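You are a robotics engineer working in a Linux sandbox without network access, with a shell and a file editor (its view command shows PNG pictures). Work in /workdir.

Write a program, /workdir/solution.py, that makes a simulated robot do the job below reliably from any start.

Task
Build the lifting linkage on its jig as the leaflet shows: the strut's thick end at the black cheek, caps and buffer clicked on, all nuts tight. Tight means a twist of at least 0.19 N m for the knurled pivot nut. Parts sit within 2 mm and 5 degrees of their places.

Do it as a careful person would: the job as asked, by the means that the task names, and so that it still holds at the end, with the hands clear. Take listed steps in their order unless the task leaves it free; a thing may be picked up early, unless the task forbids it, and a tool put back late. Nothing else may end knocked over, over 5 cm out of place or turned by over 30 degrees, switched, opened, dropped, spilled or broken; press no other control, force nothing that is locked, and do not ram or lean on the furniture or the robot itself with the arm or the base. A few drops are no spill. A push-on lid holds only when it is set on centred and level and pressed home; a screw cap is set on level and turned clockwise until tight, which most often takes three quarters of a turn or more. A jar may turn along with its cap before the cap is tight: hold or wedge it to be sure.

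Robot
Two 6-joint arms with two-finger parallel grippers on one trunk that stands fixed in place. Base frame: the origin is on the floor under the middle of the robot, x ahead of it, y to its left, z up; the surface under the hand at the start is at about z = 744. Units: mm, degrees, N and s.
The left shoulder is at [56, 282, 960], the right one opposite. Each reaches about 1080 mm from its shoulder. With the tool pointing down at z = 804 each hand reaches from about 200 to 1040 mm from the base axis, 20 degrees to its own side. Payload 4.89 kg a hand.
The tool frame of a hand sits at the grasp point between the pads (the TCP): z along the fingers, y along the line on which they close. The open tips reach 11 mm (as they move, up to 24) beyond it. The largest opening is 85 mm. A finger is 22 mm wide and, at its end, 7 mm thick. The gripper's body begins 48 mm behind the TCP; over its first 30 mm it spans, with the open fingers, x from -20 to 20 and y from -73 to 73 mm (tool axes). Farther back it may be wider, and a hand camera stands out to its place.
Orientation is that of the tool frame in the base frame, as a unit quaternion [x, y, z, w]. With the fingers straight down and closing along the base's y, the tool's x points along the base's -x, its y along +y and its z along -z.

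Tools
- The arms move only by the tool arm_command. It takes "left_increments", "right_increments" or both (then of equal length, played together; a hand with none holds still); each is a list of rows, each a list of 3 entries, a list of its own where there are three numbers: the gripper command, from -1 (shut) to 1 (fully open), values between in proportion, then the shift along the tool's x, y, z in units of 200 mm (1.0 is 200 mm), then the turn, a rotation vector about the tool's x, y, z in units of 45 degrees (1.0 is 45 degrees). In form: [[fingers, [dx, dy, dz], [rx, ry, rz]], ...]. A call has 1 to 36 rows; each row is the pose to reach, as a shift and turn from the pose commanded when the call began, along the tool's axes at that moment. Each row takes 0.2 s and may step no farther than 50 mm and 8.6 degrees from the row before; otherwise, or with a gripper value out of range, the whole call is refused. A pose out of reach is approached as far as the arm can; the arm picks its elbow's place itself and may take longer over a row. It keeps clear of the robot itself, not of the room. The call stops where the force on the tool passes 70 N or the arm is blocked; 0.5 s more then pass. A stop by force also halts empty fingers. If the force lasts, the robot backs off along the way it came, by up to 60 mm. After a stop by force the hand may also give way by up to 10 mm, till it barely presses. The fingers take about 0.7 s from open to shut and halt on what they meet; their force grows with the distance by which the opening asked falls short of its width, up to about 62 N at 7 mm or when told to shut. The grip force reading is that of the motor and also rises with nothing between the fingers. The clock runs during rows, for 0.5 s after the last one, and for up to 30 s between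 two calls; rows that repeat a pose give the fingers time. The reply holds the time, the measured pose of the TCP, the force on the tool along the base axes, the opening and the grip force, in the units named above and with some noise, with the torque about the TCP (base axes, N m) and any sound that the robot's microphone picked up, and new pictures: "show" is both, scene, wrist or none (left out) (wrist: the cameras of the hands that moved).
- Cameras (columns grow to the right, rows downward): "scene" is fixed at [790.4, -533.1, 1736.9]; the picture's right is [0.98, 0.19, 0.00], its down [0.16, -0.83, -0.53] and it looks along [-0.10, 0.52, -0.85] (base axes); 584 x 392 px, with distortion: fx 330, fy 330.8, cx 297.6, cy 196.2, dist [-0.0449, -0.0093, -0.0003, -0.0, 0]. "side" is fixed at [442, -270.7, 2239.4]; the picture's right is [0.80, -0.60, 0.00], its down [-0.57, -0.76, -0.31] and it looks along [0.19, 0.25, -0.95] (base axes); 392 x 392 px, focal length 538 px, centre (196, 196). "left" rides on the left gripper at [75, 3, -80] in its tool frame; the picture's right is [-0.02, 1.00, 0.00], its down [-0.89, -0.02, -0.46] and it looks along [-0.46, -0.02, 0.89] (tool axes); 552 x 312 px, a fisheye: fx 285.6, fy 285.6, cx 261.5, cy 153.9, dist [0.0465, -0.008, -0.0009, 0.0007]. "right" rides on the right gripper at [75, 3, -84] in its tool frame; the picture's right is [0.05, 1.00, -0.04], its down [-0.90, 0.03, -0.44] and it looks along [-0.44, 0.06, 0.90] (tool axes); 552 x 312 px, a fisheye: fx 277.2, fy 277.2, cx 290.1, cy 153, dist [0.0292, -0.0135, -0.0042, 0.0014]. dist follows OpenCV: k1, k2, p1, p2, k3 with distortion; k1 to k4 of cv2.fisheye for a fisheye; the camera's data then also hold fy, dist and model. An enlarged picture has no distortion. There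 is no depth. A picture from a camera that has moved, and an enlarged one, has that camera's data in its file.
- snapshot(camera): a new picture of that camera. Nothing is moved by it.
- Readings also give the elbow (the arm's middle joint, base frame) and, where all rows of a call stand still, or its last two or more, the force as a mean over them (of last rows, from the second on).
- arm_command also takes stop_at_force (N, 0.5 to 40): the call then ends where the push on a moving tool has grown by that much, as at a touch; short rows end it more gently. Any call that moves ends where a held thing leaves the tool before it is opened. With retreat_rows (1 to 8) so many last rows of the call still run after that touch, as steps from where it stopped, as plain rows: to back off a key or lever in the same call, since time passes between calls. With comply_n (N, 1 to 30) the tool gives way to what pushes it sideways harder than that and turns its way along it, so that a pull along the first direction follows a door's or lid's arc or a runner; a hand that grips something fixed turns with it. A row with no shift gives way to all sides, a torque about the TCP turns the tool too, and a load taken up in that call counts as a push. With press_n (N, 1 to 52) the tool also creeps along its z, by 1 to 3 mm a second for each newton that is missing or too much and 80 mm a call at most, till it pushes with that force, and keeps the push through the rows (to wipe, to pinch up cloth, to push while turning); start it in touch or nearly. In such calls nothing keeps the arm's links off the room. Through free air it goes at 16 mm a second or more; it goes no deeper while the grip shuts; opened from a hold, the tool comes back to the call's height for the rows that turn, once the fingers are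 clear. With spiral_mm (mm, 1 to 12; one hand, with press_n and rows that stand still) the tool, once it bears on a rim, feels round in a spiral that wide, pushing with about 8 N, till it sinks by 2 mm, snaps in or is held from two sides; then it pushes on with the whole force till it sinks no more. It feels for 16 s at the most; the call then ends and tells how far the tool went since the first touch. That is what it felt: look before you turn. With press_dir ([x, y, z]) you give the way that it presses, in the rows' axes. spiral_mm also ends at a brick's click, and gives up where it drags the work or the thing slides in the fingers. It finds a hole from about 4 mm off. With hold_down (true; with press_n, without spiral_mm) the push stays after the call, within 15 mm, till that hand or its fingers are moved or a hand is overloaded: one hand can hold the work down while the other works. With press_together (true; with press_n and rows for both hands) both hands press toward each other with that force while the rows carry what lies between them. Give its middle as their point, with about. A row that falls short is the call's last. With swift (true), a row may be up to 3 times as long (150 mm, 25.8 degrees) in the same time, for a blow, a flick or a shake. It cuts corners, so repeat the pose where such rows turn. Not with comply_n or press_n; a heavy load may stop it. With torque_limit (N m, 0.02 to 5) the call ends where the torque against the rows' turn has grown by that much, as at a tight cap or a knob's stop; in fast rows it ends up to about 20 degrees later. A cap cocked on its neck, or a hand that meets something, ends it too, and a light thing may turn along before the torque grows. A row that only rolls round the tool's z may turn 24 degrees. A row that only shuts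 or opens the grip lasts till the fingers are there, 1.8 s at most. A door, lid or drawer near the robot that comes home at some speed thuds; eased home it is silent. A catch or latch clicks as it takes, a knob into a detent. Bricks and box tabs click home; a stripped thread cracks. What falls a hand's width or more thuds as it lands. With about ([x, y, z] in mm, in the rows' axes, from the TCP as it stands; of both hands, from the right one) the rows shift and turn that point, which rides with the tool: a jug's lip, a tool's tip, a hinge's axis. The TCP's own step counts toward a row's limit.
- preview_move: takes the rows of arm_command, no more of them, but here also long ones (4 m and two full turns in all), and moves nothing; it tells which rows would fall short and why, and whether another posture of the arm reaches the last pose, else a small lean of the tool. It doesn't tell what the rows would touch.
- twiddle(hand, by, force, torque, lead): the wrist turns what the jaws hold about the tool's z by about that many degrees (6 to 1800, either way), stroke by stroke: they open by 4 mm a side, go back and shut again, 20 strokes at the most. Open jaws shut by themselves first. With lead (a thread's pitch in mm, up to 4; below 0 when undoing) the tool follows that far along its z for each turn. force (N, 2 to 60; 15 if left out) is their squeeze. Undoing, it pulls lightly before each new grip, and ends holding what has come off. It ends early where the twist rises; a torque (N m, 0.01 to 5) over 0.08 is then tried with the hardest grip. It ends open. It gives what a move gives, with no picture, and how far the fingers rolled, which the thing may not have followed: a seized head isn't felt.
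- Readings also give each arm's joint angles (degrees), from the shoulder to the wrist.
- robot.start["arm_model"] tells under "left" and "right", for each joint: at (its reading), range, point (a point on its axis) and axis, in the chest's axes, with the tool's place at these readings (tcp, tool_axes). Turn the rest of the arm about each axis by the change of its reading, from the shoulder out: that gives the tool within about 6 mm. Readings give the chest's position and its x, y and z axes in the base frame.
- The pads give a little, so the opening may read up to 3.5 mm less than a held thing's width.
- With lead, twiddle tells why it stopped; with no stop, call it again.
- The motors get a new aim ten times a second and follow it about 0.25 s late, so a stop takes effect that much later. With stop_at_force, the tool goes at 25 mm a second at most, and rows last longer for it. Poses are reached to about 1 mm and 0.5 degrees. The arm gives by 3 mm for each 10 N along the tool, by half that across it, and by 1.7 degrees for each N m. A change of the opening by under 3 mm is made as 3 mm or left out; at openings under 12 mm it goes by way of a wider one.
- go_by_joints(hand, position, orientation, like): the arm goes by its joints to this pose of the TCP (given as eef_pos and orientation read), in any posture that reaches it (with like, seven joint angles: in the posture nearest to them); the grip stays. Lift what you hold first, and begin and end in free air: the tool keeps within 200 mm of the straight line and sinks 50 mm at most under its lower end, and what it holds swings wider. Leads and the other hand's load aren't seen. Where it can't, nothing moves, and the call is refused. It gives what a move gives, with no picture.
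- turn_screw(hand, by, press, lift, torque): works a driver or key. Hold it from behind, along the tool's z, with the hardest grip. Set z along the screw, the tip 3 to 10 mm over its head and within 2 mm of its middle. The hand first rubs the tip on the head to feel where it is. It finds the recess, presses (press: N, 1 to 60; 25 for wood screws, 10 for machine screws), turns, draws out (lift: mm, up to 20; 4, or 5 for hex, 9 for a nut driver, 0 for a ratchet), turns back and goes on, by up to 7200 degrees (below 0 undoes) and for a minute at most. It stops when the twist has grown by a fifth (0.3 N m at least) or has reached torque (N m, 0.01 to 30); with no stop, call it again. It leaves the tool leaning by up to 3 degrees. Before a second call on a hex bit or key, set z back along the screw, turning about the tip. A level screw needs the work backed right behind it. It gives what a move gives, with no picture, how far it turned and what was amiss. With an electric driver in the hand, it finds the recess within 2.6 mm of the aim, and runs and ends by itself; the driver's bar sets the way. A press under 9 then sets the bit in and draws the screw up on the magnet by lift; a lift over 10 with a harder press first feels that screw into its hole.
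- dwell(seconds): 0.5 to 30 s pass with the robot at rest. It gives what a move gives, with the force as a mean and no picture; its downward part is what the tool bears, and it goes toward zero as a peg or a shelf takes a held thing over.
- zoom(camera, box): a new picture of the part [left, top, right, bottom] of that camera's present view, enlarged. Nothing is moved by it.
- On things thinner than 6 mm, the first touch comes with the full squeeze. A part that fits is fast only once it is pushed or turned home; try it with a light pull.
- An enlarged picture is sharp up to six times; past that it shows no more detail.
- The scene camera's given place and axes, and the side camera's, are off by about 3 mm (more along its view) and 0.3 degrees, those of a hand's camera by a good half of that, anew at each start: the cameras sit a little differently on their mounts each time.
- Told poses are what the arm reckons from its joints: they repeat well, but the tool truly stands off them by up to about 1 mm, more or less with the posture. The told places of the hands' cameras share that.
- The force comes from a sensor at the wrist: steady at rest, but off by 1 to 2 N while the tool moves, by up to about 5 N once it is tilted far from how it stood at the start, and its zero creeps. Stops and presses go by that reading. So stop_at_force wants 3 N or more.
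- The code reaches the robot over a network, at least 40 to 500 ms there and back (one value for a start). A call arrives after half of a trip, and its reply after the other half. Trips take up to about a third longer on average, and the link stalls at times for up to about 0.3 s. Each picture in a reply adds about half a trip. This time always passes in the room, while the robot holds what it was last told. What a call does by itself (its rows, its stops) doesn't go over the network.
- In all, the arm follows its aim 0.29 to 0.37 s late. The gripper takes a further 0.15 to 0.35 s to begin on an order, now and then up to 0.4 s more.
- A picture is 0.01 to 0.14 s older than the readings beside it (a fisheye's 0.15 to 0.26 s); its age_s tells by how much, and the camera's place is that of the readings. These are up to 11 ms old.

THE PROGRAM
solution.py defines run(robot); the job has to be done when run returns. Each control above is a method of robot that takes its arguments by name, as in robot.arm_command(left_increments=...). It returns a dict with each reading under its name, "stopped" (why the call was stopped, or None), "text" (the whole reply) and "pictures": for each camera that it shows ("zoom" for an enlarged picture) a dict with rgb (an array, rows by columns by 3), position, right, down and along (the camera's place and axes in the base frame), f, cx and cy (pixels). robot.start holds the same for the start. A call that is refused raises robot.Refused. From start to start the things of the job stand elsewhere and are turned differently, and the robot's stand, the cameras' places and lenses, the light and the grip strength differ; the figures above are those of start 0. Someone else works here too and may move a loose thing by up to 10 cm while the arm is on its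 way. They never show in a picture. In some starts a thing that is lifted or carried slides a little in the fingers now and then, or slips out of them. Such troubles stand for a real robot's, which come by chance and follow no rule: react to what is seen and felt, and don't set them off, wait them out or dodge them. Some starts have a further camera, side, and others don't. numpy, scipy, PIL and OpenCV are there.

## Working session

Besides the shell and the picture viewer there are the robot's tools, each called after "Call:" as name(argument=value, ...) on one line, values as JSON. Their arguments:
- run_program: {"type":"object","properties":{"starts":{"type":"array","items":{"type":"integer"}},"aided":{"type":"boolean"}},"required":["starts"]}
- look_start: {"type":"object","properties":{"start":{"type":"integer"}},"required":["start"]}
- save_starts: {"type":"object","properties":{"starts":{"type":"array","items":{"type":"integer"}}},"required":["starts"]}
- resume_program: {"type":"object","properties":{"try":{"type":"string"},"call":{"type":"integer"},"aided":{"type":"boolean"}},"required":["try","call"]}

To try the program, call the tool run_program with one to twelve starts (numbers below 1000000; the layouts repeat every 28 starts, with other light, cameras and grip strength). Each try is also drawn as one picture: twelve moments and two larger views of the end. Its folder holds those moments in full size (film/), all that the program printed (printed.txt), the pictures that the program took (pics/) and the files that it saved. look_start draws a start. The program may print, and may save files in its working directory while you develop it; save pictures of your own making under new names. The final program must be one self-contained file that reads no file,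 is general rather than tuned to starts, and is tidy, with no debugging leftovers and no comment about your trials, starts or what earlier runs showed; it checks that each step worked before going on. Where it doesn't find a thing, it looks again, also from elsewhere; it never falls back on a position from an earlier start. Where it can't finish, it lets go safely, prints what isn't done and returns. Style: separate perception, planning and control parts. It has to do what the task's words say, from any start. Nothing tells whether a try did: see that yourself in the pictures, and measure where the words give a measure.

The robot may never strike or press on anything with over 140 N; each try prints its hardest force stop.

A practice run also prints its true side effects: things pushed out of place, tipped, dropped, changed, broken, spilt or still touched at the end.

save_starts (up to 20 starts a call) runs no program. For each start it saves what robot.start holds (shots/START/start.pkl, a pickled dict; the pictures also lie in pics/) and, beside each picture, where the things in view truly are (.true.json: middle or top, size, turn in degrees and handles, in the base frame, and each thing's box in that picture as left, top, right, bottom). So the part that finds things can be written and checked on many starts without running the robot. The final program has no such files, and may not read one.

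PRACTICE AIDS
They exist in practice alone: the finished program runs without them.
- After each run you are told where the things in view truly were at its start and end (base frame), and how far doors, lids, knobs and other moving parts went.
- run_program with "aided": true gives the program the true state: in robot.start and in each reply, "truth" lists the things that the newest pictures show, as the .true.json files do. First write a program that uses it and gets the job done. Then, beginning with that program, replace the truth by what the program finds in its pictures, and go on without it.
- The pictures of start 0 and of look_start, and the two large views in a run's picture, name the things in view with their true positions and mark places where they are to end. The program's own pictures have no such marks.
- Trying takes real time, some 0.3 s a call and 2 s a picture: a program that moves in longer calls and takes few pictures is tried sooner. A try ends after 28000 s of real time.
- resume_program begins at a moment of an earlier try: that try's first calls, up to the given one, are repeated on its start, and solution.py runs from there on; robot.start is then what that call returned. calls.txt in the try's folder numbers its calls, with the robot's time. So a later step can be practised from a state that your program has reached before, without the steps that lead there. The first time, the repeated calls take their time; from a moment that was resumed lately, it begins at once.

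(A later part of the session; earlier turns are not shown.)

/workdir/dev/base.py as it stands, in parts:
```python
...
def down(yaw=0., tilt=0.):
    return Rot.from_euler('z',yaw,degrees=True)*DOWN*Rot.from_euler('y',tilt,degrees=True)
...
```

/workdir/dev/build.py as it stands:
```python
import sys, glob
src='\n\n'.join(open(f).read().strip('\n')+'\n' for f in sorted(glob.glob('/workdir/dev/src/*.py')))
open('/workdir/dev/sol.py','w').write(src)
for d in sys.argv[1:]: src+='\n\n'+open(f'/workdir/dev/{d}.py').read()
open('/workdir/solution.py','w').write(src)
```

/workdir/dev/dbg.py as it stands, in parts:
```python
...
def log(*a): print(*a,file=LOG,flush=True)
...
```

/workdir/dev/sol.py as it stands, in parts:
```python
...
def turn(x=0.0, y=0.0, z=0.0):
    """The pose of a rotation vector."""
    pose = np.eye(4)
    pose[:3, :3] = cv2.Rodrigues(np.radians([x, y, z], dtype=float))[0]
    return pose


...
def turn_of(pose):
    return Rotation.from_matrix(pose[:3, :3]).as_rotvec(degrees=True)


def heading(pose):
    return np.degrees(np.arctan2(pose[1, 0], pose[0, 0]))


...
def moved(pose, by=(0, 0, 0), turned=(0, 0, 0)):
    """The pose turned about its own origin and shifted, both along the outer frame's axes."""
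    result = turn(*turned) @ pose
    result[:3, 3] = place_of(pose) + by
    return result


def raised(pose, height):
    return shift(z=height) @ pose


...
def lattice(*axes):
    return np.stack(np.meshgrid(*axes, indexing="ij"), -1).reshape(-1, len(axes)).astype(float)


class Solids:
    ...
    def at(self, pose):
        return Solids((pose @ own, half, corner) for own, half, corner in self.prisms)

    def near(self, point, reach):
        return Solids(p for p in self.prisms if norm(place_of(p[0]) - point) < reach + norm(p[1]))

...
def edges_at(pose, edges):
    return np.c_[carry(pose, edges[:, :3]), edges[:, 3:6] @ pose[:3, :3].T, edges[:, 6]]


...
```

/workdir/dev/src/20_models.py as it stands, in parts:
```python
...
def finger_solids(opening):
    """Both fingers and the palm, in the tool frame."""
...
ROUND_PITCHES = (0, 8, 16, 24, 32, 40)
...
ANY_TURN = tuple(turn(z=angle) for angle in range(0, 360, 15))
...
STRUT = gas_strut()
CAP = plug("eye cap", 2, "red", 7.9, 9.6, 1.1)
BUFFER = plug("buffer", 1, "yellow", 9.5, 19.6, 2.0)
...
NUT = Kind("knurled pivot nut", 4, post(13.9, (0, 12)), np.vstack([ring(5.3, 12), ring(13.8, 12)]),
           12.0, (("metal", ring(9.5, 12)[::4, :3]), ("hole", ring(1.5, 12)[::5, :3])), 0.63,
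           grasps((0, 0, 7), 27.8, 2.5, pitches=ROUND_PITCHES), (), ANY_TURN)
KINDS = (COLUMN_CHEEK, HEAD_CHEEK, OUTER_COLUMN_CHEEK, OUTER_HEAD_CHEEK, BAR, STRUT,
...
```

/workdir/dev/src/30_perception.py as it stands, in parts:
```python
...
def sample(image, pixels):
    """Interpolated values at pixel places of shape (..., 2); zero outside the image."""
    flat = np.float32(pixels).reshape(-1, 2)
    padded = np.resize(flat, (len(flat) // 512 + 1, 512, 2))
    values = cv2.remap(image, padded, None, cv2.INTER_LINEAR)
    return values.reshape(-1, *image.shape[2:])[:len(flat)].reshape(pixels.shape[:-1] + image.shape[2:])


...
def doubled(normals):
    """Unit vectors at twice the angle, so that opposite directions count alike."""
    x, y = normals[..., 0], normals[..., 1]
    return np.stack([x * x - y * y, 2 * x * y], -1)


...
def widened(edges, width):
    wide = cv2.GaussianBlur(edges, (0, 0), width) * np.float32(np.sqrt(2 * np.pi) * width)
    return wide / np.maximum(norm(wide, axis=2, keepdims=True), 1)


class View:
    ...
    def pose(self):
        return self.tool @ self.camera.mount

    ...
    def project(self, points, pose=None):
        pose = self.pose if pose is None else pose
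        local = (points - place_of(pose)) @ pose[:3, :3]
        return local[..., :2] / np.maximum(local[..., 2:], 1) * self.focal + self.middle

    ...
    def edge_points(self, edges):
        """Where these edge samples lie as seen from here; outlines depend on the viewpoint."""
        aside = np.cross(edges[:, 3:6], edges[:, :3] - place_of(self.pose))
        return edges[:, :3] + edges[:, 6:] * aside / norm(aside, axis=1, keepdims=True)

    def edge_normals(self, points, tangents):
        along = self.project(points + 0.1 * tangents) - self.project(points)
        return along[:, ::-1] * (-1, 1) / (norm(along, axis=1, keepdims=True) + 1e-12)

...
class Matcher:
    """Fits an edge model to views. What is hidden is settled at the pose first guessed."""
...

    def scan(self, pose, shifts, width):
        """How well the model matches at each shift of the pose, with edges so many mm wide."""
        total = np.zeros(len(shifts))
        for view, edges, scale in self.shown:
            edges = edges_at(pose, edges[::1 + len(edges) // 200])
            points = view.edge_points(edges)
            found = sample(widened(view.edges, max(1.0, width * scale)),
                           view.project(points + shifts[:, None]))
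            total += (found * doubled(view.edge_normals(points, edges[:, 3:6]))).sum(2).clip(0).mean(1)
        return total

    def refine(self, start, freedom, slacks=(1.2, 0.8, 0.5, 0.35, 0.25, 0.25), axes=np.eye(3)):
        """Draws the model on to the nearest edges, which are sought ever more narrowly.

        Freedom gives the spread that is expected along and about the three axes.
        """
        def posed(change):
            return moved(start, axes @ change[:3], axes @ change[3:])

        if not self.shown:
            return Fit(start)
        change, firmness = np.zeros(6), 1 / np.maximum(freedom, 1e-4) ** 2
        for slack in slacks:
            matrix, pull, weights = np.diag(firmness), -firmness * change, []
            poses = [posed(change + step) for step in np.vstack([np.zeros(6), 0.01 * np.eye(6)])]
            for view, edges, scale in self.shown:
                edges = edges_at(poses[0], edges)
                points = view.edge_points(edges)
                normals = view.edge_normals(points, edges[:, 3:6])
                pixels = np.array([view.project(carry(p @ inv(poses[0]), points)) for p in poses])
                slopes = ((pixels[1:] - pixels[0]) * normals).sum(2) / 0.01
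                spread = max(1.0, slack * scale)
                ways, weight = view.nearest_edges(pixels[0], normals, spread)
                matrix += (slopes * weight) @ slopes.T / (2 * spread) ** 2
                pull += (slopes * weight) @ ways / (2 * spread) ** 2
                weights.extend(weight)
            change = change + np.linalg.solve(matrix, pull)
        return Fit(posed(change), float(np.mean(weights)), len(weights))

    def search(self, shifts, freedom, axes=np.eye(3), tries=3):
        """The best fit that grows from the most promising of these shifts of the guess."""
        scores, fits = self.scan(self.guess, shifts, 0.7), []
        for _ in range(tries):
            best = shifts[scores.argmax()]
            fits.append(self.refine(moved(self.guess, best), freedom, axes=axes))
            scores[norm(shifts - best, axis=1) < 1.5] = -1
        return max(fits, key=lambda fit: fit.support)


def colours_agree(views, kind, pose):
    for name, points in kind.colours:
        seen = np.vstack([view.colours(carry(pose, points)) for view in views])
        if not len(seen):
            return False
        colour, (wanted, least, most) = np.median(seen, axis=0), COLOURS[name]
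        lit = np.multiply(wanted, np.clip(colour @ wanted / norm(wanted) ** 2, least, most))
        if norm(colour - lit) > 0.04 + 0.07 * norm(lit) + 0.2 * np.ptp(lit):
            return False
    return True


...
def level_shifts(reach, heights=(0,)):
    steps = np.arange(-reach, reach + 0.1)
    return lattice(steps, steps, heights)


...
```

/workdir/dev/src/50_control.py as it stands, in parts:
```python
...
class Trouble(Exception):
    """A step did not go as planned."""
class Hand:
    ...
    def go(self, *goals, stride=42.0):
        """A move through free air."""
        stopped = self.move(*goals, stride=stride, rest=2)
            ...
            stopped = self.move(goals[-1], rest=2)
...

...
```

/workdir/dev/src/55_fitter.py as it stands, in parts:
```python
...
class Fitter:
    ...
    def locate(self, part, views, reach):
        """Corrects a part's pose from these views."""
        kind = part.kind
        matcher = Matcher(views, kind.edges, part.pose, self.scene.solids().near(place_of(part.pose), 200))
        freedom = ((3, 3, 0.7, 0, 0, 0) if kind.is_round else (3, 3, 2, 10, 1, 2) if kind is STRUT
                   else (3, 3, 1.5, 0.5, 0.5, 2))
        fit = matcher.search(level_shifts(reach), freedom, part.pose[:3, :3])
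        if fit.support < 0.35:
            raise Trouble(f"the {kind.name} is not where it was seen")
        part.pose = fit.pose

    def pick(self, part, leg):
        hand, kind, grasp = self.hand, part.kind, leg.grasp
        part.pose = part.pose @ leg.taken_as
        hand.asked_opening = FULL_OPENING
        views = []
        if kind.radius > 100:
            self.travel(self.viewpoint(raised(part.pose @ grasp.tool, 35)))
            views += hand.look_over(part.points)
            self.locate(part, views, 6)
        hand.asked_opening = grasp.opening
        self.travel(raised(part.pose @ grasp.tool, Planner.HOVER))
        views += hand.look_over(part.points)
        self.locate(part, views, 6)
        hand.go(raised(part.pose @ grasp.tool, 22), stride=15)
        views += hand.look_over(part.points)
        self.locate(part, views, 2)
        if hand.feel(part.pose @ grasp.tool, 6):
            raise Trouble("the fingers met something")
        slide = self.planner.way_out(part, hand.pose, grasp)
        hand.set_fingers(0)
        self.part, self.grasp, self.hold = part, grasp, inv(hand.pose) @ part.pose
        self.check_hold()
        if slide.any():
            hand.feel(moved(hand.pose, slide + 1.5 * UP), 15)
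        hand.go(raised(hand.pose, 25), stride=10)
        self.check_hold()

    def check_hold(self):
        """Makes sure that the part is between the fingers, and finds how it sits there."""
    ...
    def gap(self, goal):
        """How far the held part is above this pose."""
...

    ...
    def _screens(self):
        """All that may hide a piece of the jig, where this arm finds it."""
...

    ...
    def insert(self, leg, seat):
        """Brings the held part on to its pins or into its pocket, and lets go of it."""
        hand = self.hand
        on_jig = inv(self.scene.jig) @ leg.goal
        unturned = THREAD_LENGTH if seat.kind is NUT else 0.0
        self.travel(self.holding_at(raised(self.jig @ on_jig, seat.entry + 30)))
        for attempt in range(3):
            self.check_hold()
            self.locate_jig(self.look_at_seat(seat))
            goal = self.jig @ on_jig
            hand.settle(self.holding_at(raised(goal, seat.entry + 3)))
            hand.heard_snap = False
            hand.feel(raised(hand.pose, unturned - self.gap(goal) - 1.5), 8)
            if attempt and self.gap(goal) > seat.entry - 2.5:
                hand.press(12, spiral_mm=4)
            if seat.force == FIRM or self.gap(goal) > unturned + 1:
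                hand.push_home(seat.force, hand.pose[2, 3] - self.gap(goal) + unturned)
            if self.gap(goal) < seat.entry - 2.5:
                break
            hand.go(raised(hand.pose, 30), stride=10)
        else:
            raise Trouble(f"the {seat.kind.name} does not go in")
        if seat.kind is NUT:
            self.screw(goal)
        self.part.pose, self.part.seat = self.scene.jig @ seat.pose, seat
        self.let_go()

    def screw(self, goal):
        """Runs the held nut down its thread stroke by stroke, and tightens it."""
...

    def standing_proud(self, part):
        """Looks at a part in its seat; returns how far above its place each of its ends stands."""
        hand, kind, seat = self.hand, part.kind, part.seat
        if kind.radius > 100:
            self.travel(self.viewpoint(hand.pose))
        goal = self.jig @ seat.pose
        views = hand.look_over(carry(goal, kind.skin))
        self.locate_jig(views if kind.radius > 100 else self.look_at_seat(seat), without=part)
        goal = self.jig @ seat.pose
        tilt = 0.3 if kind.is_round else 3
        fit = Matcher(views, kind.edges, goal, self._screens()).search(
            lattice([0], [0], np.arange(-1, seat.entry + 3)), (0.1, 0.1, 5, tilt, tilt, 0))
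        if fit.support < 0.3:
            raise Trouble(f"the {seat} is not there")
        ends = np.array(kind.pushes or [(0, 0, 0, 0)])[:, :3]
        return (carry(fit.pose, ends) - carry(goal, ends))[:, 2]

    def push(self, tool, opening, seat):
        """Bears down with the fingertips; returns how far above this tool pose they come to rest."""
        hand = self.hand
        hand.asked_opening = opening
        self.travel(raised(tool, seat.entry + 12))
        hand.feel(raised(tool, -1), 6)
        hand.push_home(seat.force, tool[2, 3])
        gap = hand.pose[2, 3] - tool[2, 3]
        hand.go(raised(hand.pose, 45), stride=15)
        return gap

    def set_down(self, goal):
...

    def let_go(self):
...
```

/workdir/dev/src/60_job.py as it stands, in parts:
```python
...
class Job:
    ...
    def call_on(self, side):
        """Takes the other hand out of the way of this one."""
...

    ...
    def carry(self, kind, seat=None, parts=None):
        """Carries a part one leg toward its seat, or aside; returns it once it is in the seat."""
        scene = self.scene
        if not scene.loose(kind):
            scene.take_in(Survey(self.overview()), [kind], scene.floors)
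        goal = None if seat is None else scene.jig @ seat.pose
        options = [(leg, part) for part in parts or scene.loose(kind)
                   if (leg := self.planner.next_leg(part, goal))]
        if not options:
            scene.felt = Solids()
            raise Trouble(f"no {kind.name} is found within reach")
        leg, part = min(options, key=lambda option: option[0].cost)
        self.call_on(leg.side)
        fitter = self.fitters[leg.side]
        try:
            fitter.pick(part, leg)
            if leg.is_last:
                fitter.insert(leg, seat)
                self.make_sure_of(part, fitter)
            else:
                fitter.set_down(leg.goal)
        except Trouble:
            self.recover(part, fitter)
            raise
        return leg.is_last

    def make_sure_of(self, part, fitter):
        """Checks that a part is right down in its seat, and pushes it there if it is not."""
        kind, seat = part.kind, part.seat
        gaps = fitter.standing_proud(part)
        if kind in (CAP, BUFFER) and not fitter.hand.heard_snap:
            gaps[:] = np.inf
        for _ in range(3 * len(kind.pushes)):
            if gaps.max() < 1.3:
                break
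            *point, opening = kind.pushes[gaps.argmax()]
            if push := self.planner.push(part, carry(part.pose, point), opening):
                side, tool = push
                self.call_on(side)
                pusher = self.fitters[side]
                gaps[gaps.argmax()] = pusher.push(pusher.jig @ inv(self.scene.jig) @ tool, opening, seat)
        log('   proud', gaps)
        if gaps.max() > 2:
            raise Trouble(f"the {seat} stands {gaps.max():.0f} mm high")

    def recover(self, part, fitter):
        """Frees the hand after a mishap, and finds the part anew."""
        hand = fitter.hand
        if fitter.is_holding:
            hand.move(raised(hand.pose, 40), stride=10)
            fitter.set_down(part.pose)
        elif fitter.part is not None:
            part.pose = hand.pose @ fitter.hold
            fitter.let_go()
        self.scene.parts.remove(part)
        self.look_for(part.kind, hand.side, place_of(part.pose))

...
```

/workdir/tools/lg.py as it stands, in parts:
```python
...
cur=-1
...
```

```bash
cd /workdir && python3 - <<'E'
p='dev/src/30_perception.py'; s=open(p).read()
a=s.index("    def scan("); b=s.index("    def refine(")
s=s[:a]+'''    def scan(self, shifts, turns):
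        """How well the model matches for each turn and each shift of the guess."""
        scores = np.zeros((len(turns), len(shifts)))
        for view, edges, scale in self.shown:
            wide = widened(view.edges, max(1.0, 0.7 * scale))
            for score, turned in zip(scores, turns):
                some = edges_at(moved(self.guess, turned=turned), edges[::1 + len(edges) // 200])
                points = view.edge_points(some)
                wanted = doubled(view.edge_normals(points, some[:, 3:6]))
                score += (sample(wide, view.project(points + shifts[:, None])) * wanted).sum(2).clip(0).mean(1)
        return scores

'''+s[b:]
a=s.index("    def search("); b=s.index("def colours_agree")
s=s[:a]+'''    def search(self, shifts, freedom, axes=np.eye(3), turns=np.zeros((1, 3))):
        """The best fit that grows from the most promising shifts and turns, given along the axes."""
        shifts, turns = shifts @ axes.T, turns @ axes.T
        scores, fits = self.scan(shifts, turns), []
        for _ in range(3):
            row, column = np.unravel_index(scores.argmax(), scores.shape)
            fits.append(self.refine(moved(self.guess, shifts[column], turns[row]), freedom, axes=axes))
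            scores[row, norm(shifts - shifts[column], axis=1) < 1.5] = -1
        return max(fits, key=lambda fit: fit.support)


'''+s[b:]
open(p,'w').write(s)

p='dev/src/55_fitter.py'; s=open(p).read()
a=s.index("        tilt = 0.3 if kind.is_round else 3"); b=s.index("    def push(")
s=s[:a]+'''        tilt = 0.3 if kind.is_round else 3
        fit = Matcher(views, kind.edges, goal, self._screens()).search(
            lattice([0], [0], np.arange(-1, seat.entry + 3)), (0.1, 0.1, 5, tilt, tilt, 0))
        return fit.support > 0.5 and abs(carry(fit.pose, kind.footing) - carry(goal, kind.footing)).max() < 1.4

'''+s[b:]
s=s.replace('''    def standing_proud(self, part):
        """Looks at a part in its seat; returns how far above its place each of its ends stands."""''','''    def looks_seated(self, part):''')
s=s.replace('''        if seat.kind is NUT:
            self.screw(goal)
''','''        felt_home = hand.heard_snap if seat.kind in (CAP, BUFFER) else self.gap(goal) < 2
        if seat.kind is NUT:
            self.screw(goal)
''').replace('''self.scene.jig @ seat.pose, seat
        self.let_go()
''','''self.scene.jig @ seat.pose, seat
        self.let_go()
        return felt_home or seat.kind is NUT
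''').replace('''and lets go of it."""''','''and lets go of it.

        Returns whether it was felt or heard to go all the way.
        """''')
s=s.replace('''        fit = matcher.search(level_shifts(reach), freedom, part.pose[:3, :3])''','''        rolls = np.arange(-90, 90, 10) if kind is STRUT and len(views) <= 2 else [0]
        fit = matcher.search(level_shifts(reach), freedom, turn(z=heading(part.pose))[:3, :3],
                             lattice(rolls, [0], [0]))''')
s=s.replace('''            self.locate(part, views, 6)
        hand.asked_opening = grasp.opening''','''            planned = part.pose
            self.locate(part, views, 6)
            if norm(turn_of(inv(planned) @ part.pose)) > 5:
                return False
        hand.asked_opening = grasp.opening''')
s=s.replace('''        hand.go(raised(hand.pose, 25), stride=10)
        self.check_hold()
''','''        hand.go(raised(hand.pose, 25), stride=10)
        self.check_hold()
        return True
''')
s=s.replace('''            raise Trouble("the fingers met something")''','''            self.scene.felt += finger_solids(grasp.opening).near((0, 0, 20), grasp.opening / 2).at(hand.pose)
            raise Trouble("the fingers met something")''')
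open(p,'w').write(s)

p='dev/src/20_models.py'; s=open(p).read()
s=s.replace("pitches=ROUND_PITCHES), (), ANY_TURN)","pitches=ROUND_PITCHES), ((0, 0, 12, 15),), ANY_TURN)")
open(p,'w').write(s)

p='dev/src/60_job.py'; s=open(p).read()
s=s.replace('''            fitter.pick(part, leg)
            if leg.is_last:
                fitter.insert(leg, seat)
                self.make_sure_of(part, fitter)
            else:
                fitter.set_down(leg.goal)
''','''            if not fitter.pick(part, leg):
                return False
            if not leg.is_last:
                fitter.set_down(leg.goal)
            elif not (fitter.insert(leg, seat) and fitter.looks_seated(part)):
                self.push_down(part)
''')
a=s.index("    def make_sure_of("); b=s.index("    def recover(")
s=s[:a]+'''    def push_down(self, part):
        """Pushes on each end of a part with the fingertips, and so feels whether it is right down."""
        for _ in range(3):
            gaps = []
            for *point, opening in part.kind.pushes:
                if push := self.planner.push(part, carry(part.pose, point), opening):
                    side, tool = push
                    self.call_on(side)
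                    gaps.append(self.fitters[side].push(tool, opening, part.seat))
            log('   pushed', np.array(gaps))
            if gaps and min(gaps) < -2:
                raise Trouble("it is not in its seat")
            if gaps and max(gaps) < 1.5:
                return
        raise Trouble("it does not go right down")

'''+s[b:]
open(p,'w').write(s)
p='dev/src/55_fitter.py'; s=open(p).read()
s=s.replace('''        hand = self.hand
        hand.asked_opening = opening
''','''        hand, tool = self.hand, self.jig @ inv(self.scene.jig) @ tool
        hand.asked_opening = opening
''')
open(p,'w').write(s)
E
python3 dev/build.py dbg drv; python3 -c "import solution"
```

```text
(no output)
```

Call:
resume_program(try="010_start2", call=261)

```text
start 2: the program ran to its end; ended at 912 s after 179 calls; force stops 0; side effects: the hand isn't clear of lk column top; picture: runs/014_start2/film.png
truly, at the start (base frame, mm): pinned column cheek middle [700.0, 305.0, 772.0], turned -76.0 degrees; outer column cheek middle [715.0, -375.0, 759.0], turned 48.0 degrees; flanged bush middle [467.0, 59.0, 756.0], turned 70.0 degrees; flanged bush middle [538.0, -384.0, 756.0], turned -7.0 degrees; pinned head cheek middle [777.0, -263.0, 772.0], turned -114.0 degrees; outer head cheek middle [781.0, 429.0, 759.0], turned -25.0 degrees; flanged bush middle [621.0, -483.0, 756.0], turned 147.0 degrees; flanged bush middle [617.0, -343.0, 756.0], turned 34.0 degrees; gas strut middle [494.0, -136.0, 764.0], turned -91.0 degrees; linkage bar middle [534.0, 204.0, 755.0], turned -95.0 degrees; linkage bar middle [584.0, 147.0, 755.0], turned -93.0 degrees; eye cap middle [583.0, 393.0, 748.0], turned 114.0 degrees; knurled pivot nut middle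 [541.0, -275.0, 750.0], turned 109.0 degrees; knurled pivot nut middle [669.0, 461.0, 750.0], turned -25.0 degrees; eye cap middle [592.0, -233.0, 748.0], turned -110.0 degrees; knurled pivot nut middle [498.0, -465.0, 750.0], turned 133.0 degrees
truly, at the end (base frame, mm): pinned column cheek middle [728.0, 157.0, 782.0], turned -93.0 degrees; outer column cheek middle [728.0, 158.0, 791.0], turned 87.0 degrees; flanged bush middle [770.0, 155.0, 774.0], turned 68.0 degrees; flanged bush middle [686.0, 160.0, 774.0], turned -25.0 degrees; pinned head cheek middle [714.0, -122.0, 782.0], turned -93.0 degrees; outer head cheek middle [713.0, -122.0, 791.0], turned -93.0 degrees; flanged bush middle [756.0, -124.0, 774.0], turned 128.0 degrees; flanged bush middle [671.0, -120.0, 774.0], turned 47.0 degrees; gas strut middle [720.0, 18.0, 773.0], turned -88.0 degrees; linkage bar middle [763.0, 15.0, 776.0], turned -93.0 degrees; linkage bar middle [679.0, 20.0, 776.0], turned -93.0 degrees; eye cap middle [717.0, 140.0, 782.0], turned 21.0 degrees; knurled pivot nut middle [541.0, -275.0, 750.0], turned 109.0 degrees; knurled pivot nut middle [769.0, 155.0, 801.0], turned -41.0 degrees; eye cap middle [725.0, -105.0, 782.0], turned -142.0 degrees; knurled pivot nut middle [498.0, -465.0, 750.0], turned 133.0 degrees
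```

```bash
cd /workdir; python3 tools/lg.py 014_start2 11,12,13 1 110 | grep -E "SEAT|press_n: [15]|pushed|seated|TROU"; python3 tools/lg.py 014_start2 14,15 3 200 | awk '/SEAT|LEG/{print; p=0} /force: 8/{p=1} p' | sed 's/stopped in row.*as was asked.*/TOUCH/; s/swift: ...,torque_limit: //' | grep -v '{swift: ...} \|gap' | cut -c1-150 | head -90
```

```text
SEAT 11 linkage bar on the front bushes call 294 cpu 2 {'arm_command': 43, 'zoom': 14} t= 560.2
 #320 l 16 {press_n: 52.0} r11 p [679.6,18.7,801.7] F [-6.1,6.4,48.8] o 26.1 55.0
 #321 l 10 {press_n: 52.0} r8 p [679.6,18.7,801.6] F [-5.8,6.3,48.8] o 26.1 55.2
 #327 l 7 {press_n: 52.0} r6 p [684.8,137.0,812.5] F [-10.7,7.0,53.2] o 0.0 45.2
 #328 l 6 {press_n: 52.0} r5 p [684.9,137.0,812.5] F [-10.6,6.6,53.1] o 0.0 45.1
 #334 r 13 {press_n: 52.0} r10 p [674.5,-100.1,814.3] F [-10.0,-5.9,46.5] o 0.0 44.6
 #335 r 8 {press_n: 52.0} r8 p [674.3,-100.3,810.3] F [-9.2,-5.7,50.7] o 0.0 45.3
 pushed [1.73 0.33]
 #341 l 6 {press_n: 52.0} r9 p [684.1,136.3,810.2] F [-14.2,4.9,51.8] o 0.0 44.9
 #347 r 6 {press_n: 52.0} r10 p [673.3,-99.0,810.2] F [-14.1,-5.9,51.5] o 0.0 44.6
 pushed [-0.77 0.43]
SEAT 12 outer column cheek on its pins call 349 cpu 4 {'arm_command': 207, 'zoom': 26} t= 679.5
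 F23 looks_seated sup 0.72 n 166 [-0.03 0.01 0.28] [-0.07 -0.41 -0. ]
SEAT 13 outer head cheek on its pins call 369 cpu 5 {'arm_command': 235, 'zoom': 33} t= 714.7
 F31 looks_seated sup 0.72 n 167 [-0.05 0.16 -0.21] [-1.17 -0.03 0. ]
SEAT 14 knurled pivot nut on the rear column pin call 390 cpu 6 {'arm_command': 266, 'zoom': 40} t= 755.3
 LEG left knurled pivot nut last cost 2.2 w 28 [669. 461. 744.] [0. 0. 0.] -> [768.6 155. 795.1] [-0. 0. -2.]
 #404 l 3 {stop_at_force: 8.0} r4 p [770.2,155.8,830.9] F [-1.0,-0.1,2.3] M [-0.06,0.0,0.01] o 28.1 54.3
 #405 l 6 {0.15} r8 p [770.2,155.8,830.9] F [0.9,-0.5,1.4] M [-0.02,0.09,0.0] o 28.1 21.2 stopped in row 3 (left hand): the torque grew by the amount 
 stroke 0.0 4 8.5
 #407 l 36 {0.28} r39 p [769.3,155.7,830.6] F [1.3,0.1,-0.2] M [-0.07,0.26,0.01] o 28.1 54.5
 stroke 110 87 8.1
 #409 l 11 {0.15} r14 p [769.5,154.4,828.4] F [-0.9,2.9,0.0] M [-0.1,0.04,0.02] o 28.1 16.3
 stroke 110 215 7.2
 #411 l 11 {0.15} r15 p [769.3,153.8,829.0] F [-0.5,2.2,-0.8] M [-0.04,0.1,0.02] o 27.3 15.9
 stroke 110 215 6.3
 #413 l 11 {0.15} r14 p [769.6,154.0,827.4] F [-0.4,4.1,0.1] M [-0.16,0.09,0.03] o 28.1 16.1
 stroke 110 215 5.4
 #415 l 11 {0.15} r13 p [769.1,154.2,826.6] F [-0.9,-0.2,-0.3] M [-0.03,-0.01,0.0] o 27.7 16.2
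 stroke 110 215 4.5
 #417 l 11 {0.15} r14 p [769.7,154.5,825.7] F [-0.3,0.2,0.3] M [-0.01,0.01,0.02] o 28.1 16.2
 stroke 110 215 3.6
 #419 l 11 {0.15} r13 p [769.7,154.3,825.0] F [0.4,0.4,0.2] M [-0.11,-0.02,-0.01] o 27.7 15.9 stopped in row 11 (left hand): the torque grew by the am
 stroke 110 193 2.8
 #421 l 36 {0.28} r31 p [770.3,155.6,824.7] F [1.1,-0.4,0.7] M [0.0,0.05,0.02] o 28.1 54.6
 stroke 110 87 2.5
 #423 l 11 {0.15} r5 p [769.4,156.4,824.7] F [-0.7,0.1,-0.4] M [-0.09,-0.07,-0.01] o 27.7 16.1 stopped in row 5 (left hand): the torque grew by the am
 stroke 110 43 2.3
 #425 l 36 {0.28} r37 p [769.9,155.9,824.2] F [0.3,-1.9,0.2] M [-0.01,0.08,0.01] o 27.7 54.6
 stroke 110 86 1.9
 #427 l 11 {0.15} r26 p [769.5,154.2,822.8] F [0.0,-0.1,0.0] M [-0.06,-0.01,0.0] o 27.7 15.9
 stroke 110 215 1.0
 #429 l 11 {0.15} r13 p [768.8,153.9,823.6] F [1.8,-0.1,2.7] M [0.01,0.1,0.01] o 28.1 16.5
 stroke 110 215 0.1
 #431 l 11 {0.15} r6 p [769.3,155.9,822.1] F [0.4,-0.2,0.0] M [0.01,0.05,-0.02] o 28.1 16.3 stopped in row 6 (left hand): the torque grew by the amoun
 stroke 110 58 -0.1
 #433 l 36 {0.28} r45 p [769.6,155.8,822.0] F [-0.1,-0.2,-0.1] M [-0.27,0.01,0.0] o 27.7 54.4
 stroke 110 87 -0.5
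 #435 l 11 {0.15} r18 p [769.2,152.9,822.4] F [-2.4,-0.6,0.4] M [-0.05,0.07,0.27] o 28.1 16.6
 stroke 110 214 -1.4
 #437 l 11 {0.15} r20 p [769.4,154.0,822.2] F [-2.9,-0.2,0.9] M [-0.06,0.18,0.27] o 28.1 16.3
 stroke 110 215 -2.2
 #439 l 11 {0.15} r22 p [769.2,153.6,822.2] F [-3.4,0.0,2.0] M [0.04,0.09,0.25] o 28.1 16.5
 stroke 110 214 -3.1
TROUBLE Trouble ('the nut does not get tight',)
Traceback (most recent call last):
 File "solution.py", line 1542, in carry
 elif not (fitter.insert(leg, seat) and fitter.looks_seated(part)):
 ~~~~~~~~~~~~~^^^^^^^^^^^
 File "solution.py", line 1378, in insert
 self.screw(goal)
 ~~~~~~~~~~^^^^^^
 File "solution.py", line 1409, in screw
 raise Trouble("the nut does not get tight")
<run_path>.Trouble: the nut does not get tight

During handling of the above exception, another exception occurred:

Traceback (most recent call last):
 File "solution.py", line 1680, in run
 try: go(Spy(robot))
 ~~^^^^^^^^^^^^
 File "solution.py", line 1694, in go
 job.build(job.todo[0]); job.todo.pop(0)
 ~~~~~~~~~^^^^^^^^^^^^^
 File "solution.py", line 1660, in _build
 return _jb(s,seat)
 File "solution.py", line 1583, in build
 elif self.carry(seat.kind, seat):
 ~~~~~~~~~~^^^^^^^^^^^^^^^^^
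 File "solution.py", line 1545, in carry
 self.recover(part, fitter)
 ~~~~~~~~~~~~^^^^^^^^^^^^^^
 File "solution.py", line 1689, in stop
 def stop(*a): raise RuntimeError
 ^^^^^^^^^^^^^^^^^^
RuntimeError

END real 784 cpu 7
```

```bash
cd /workdir; ls; ls dev dev/src; wc -l dev/src/*
```

```text
dev
log.txt
pics
runs
shots
solution.py
start0
tools
view
dev:
base.py
build.py
dbg.py
drv.py
drv_survey.py
he2.npy
load.py
meas1.py
meas2.py
showfit.py
sol.py
src
t1.py
t2.py
t3.py
t4.py
t5.py
t6.py
vis0.py

dev/src:
10_geometry.py
20_models.py
30_perception.py
35_survey.py
37_scene.py
40_reach.py
45_planner.py
50_control.py
55_fitter.py
60_job.py
  180 dev/src/10_geometry.py
  254 dev/src/20_models.py
  268 dev/src/30_perception.py
  105 dev/src/35_survey.py
   93 dev/src/37_scene.py
   57 dev/src/40_reach.py
  151 dev/src/45_planner.py
  116 dev/src/50_control.py
  205 dev/src/55_fitter.py
  154 dev/src/60_job.py
 1583 total
```

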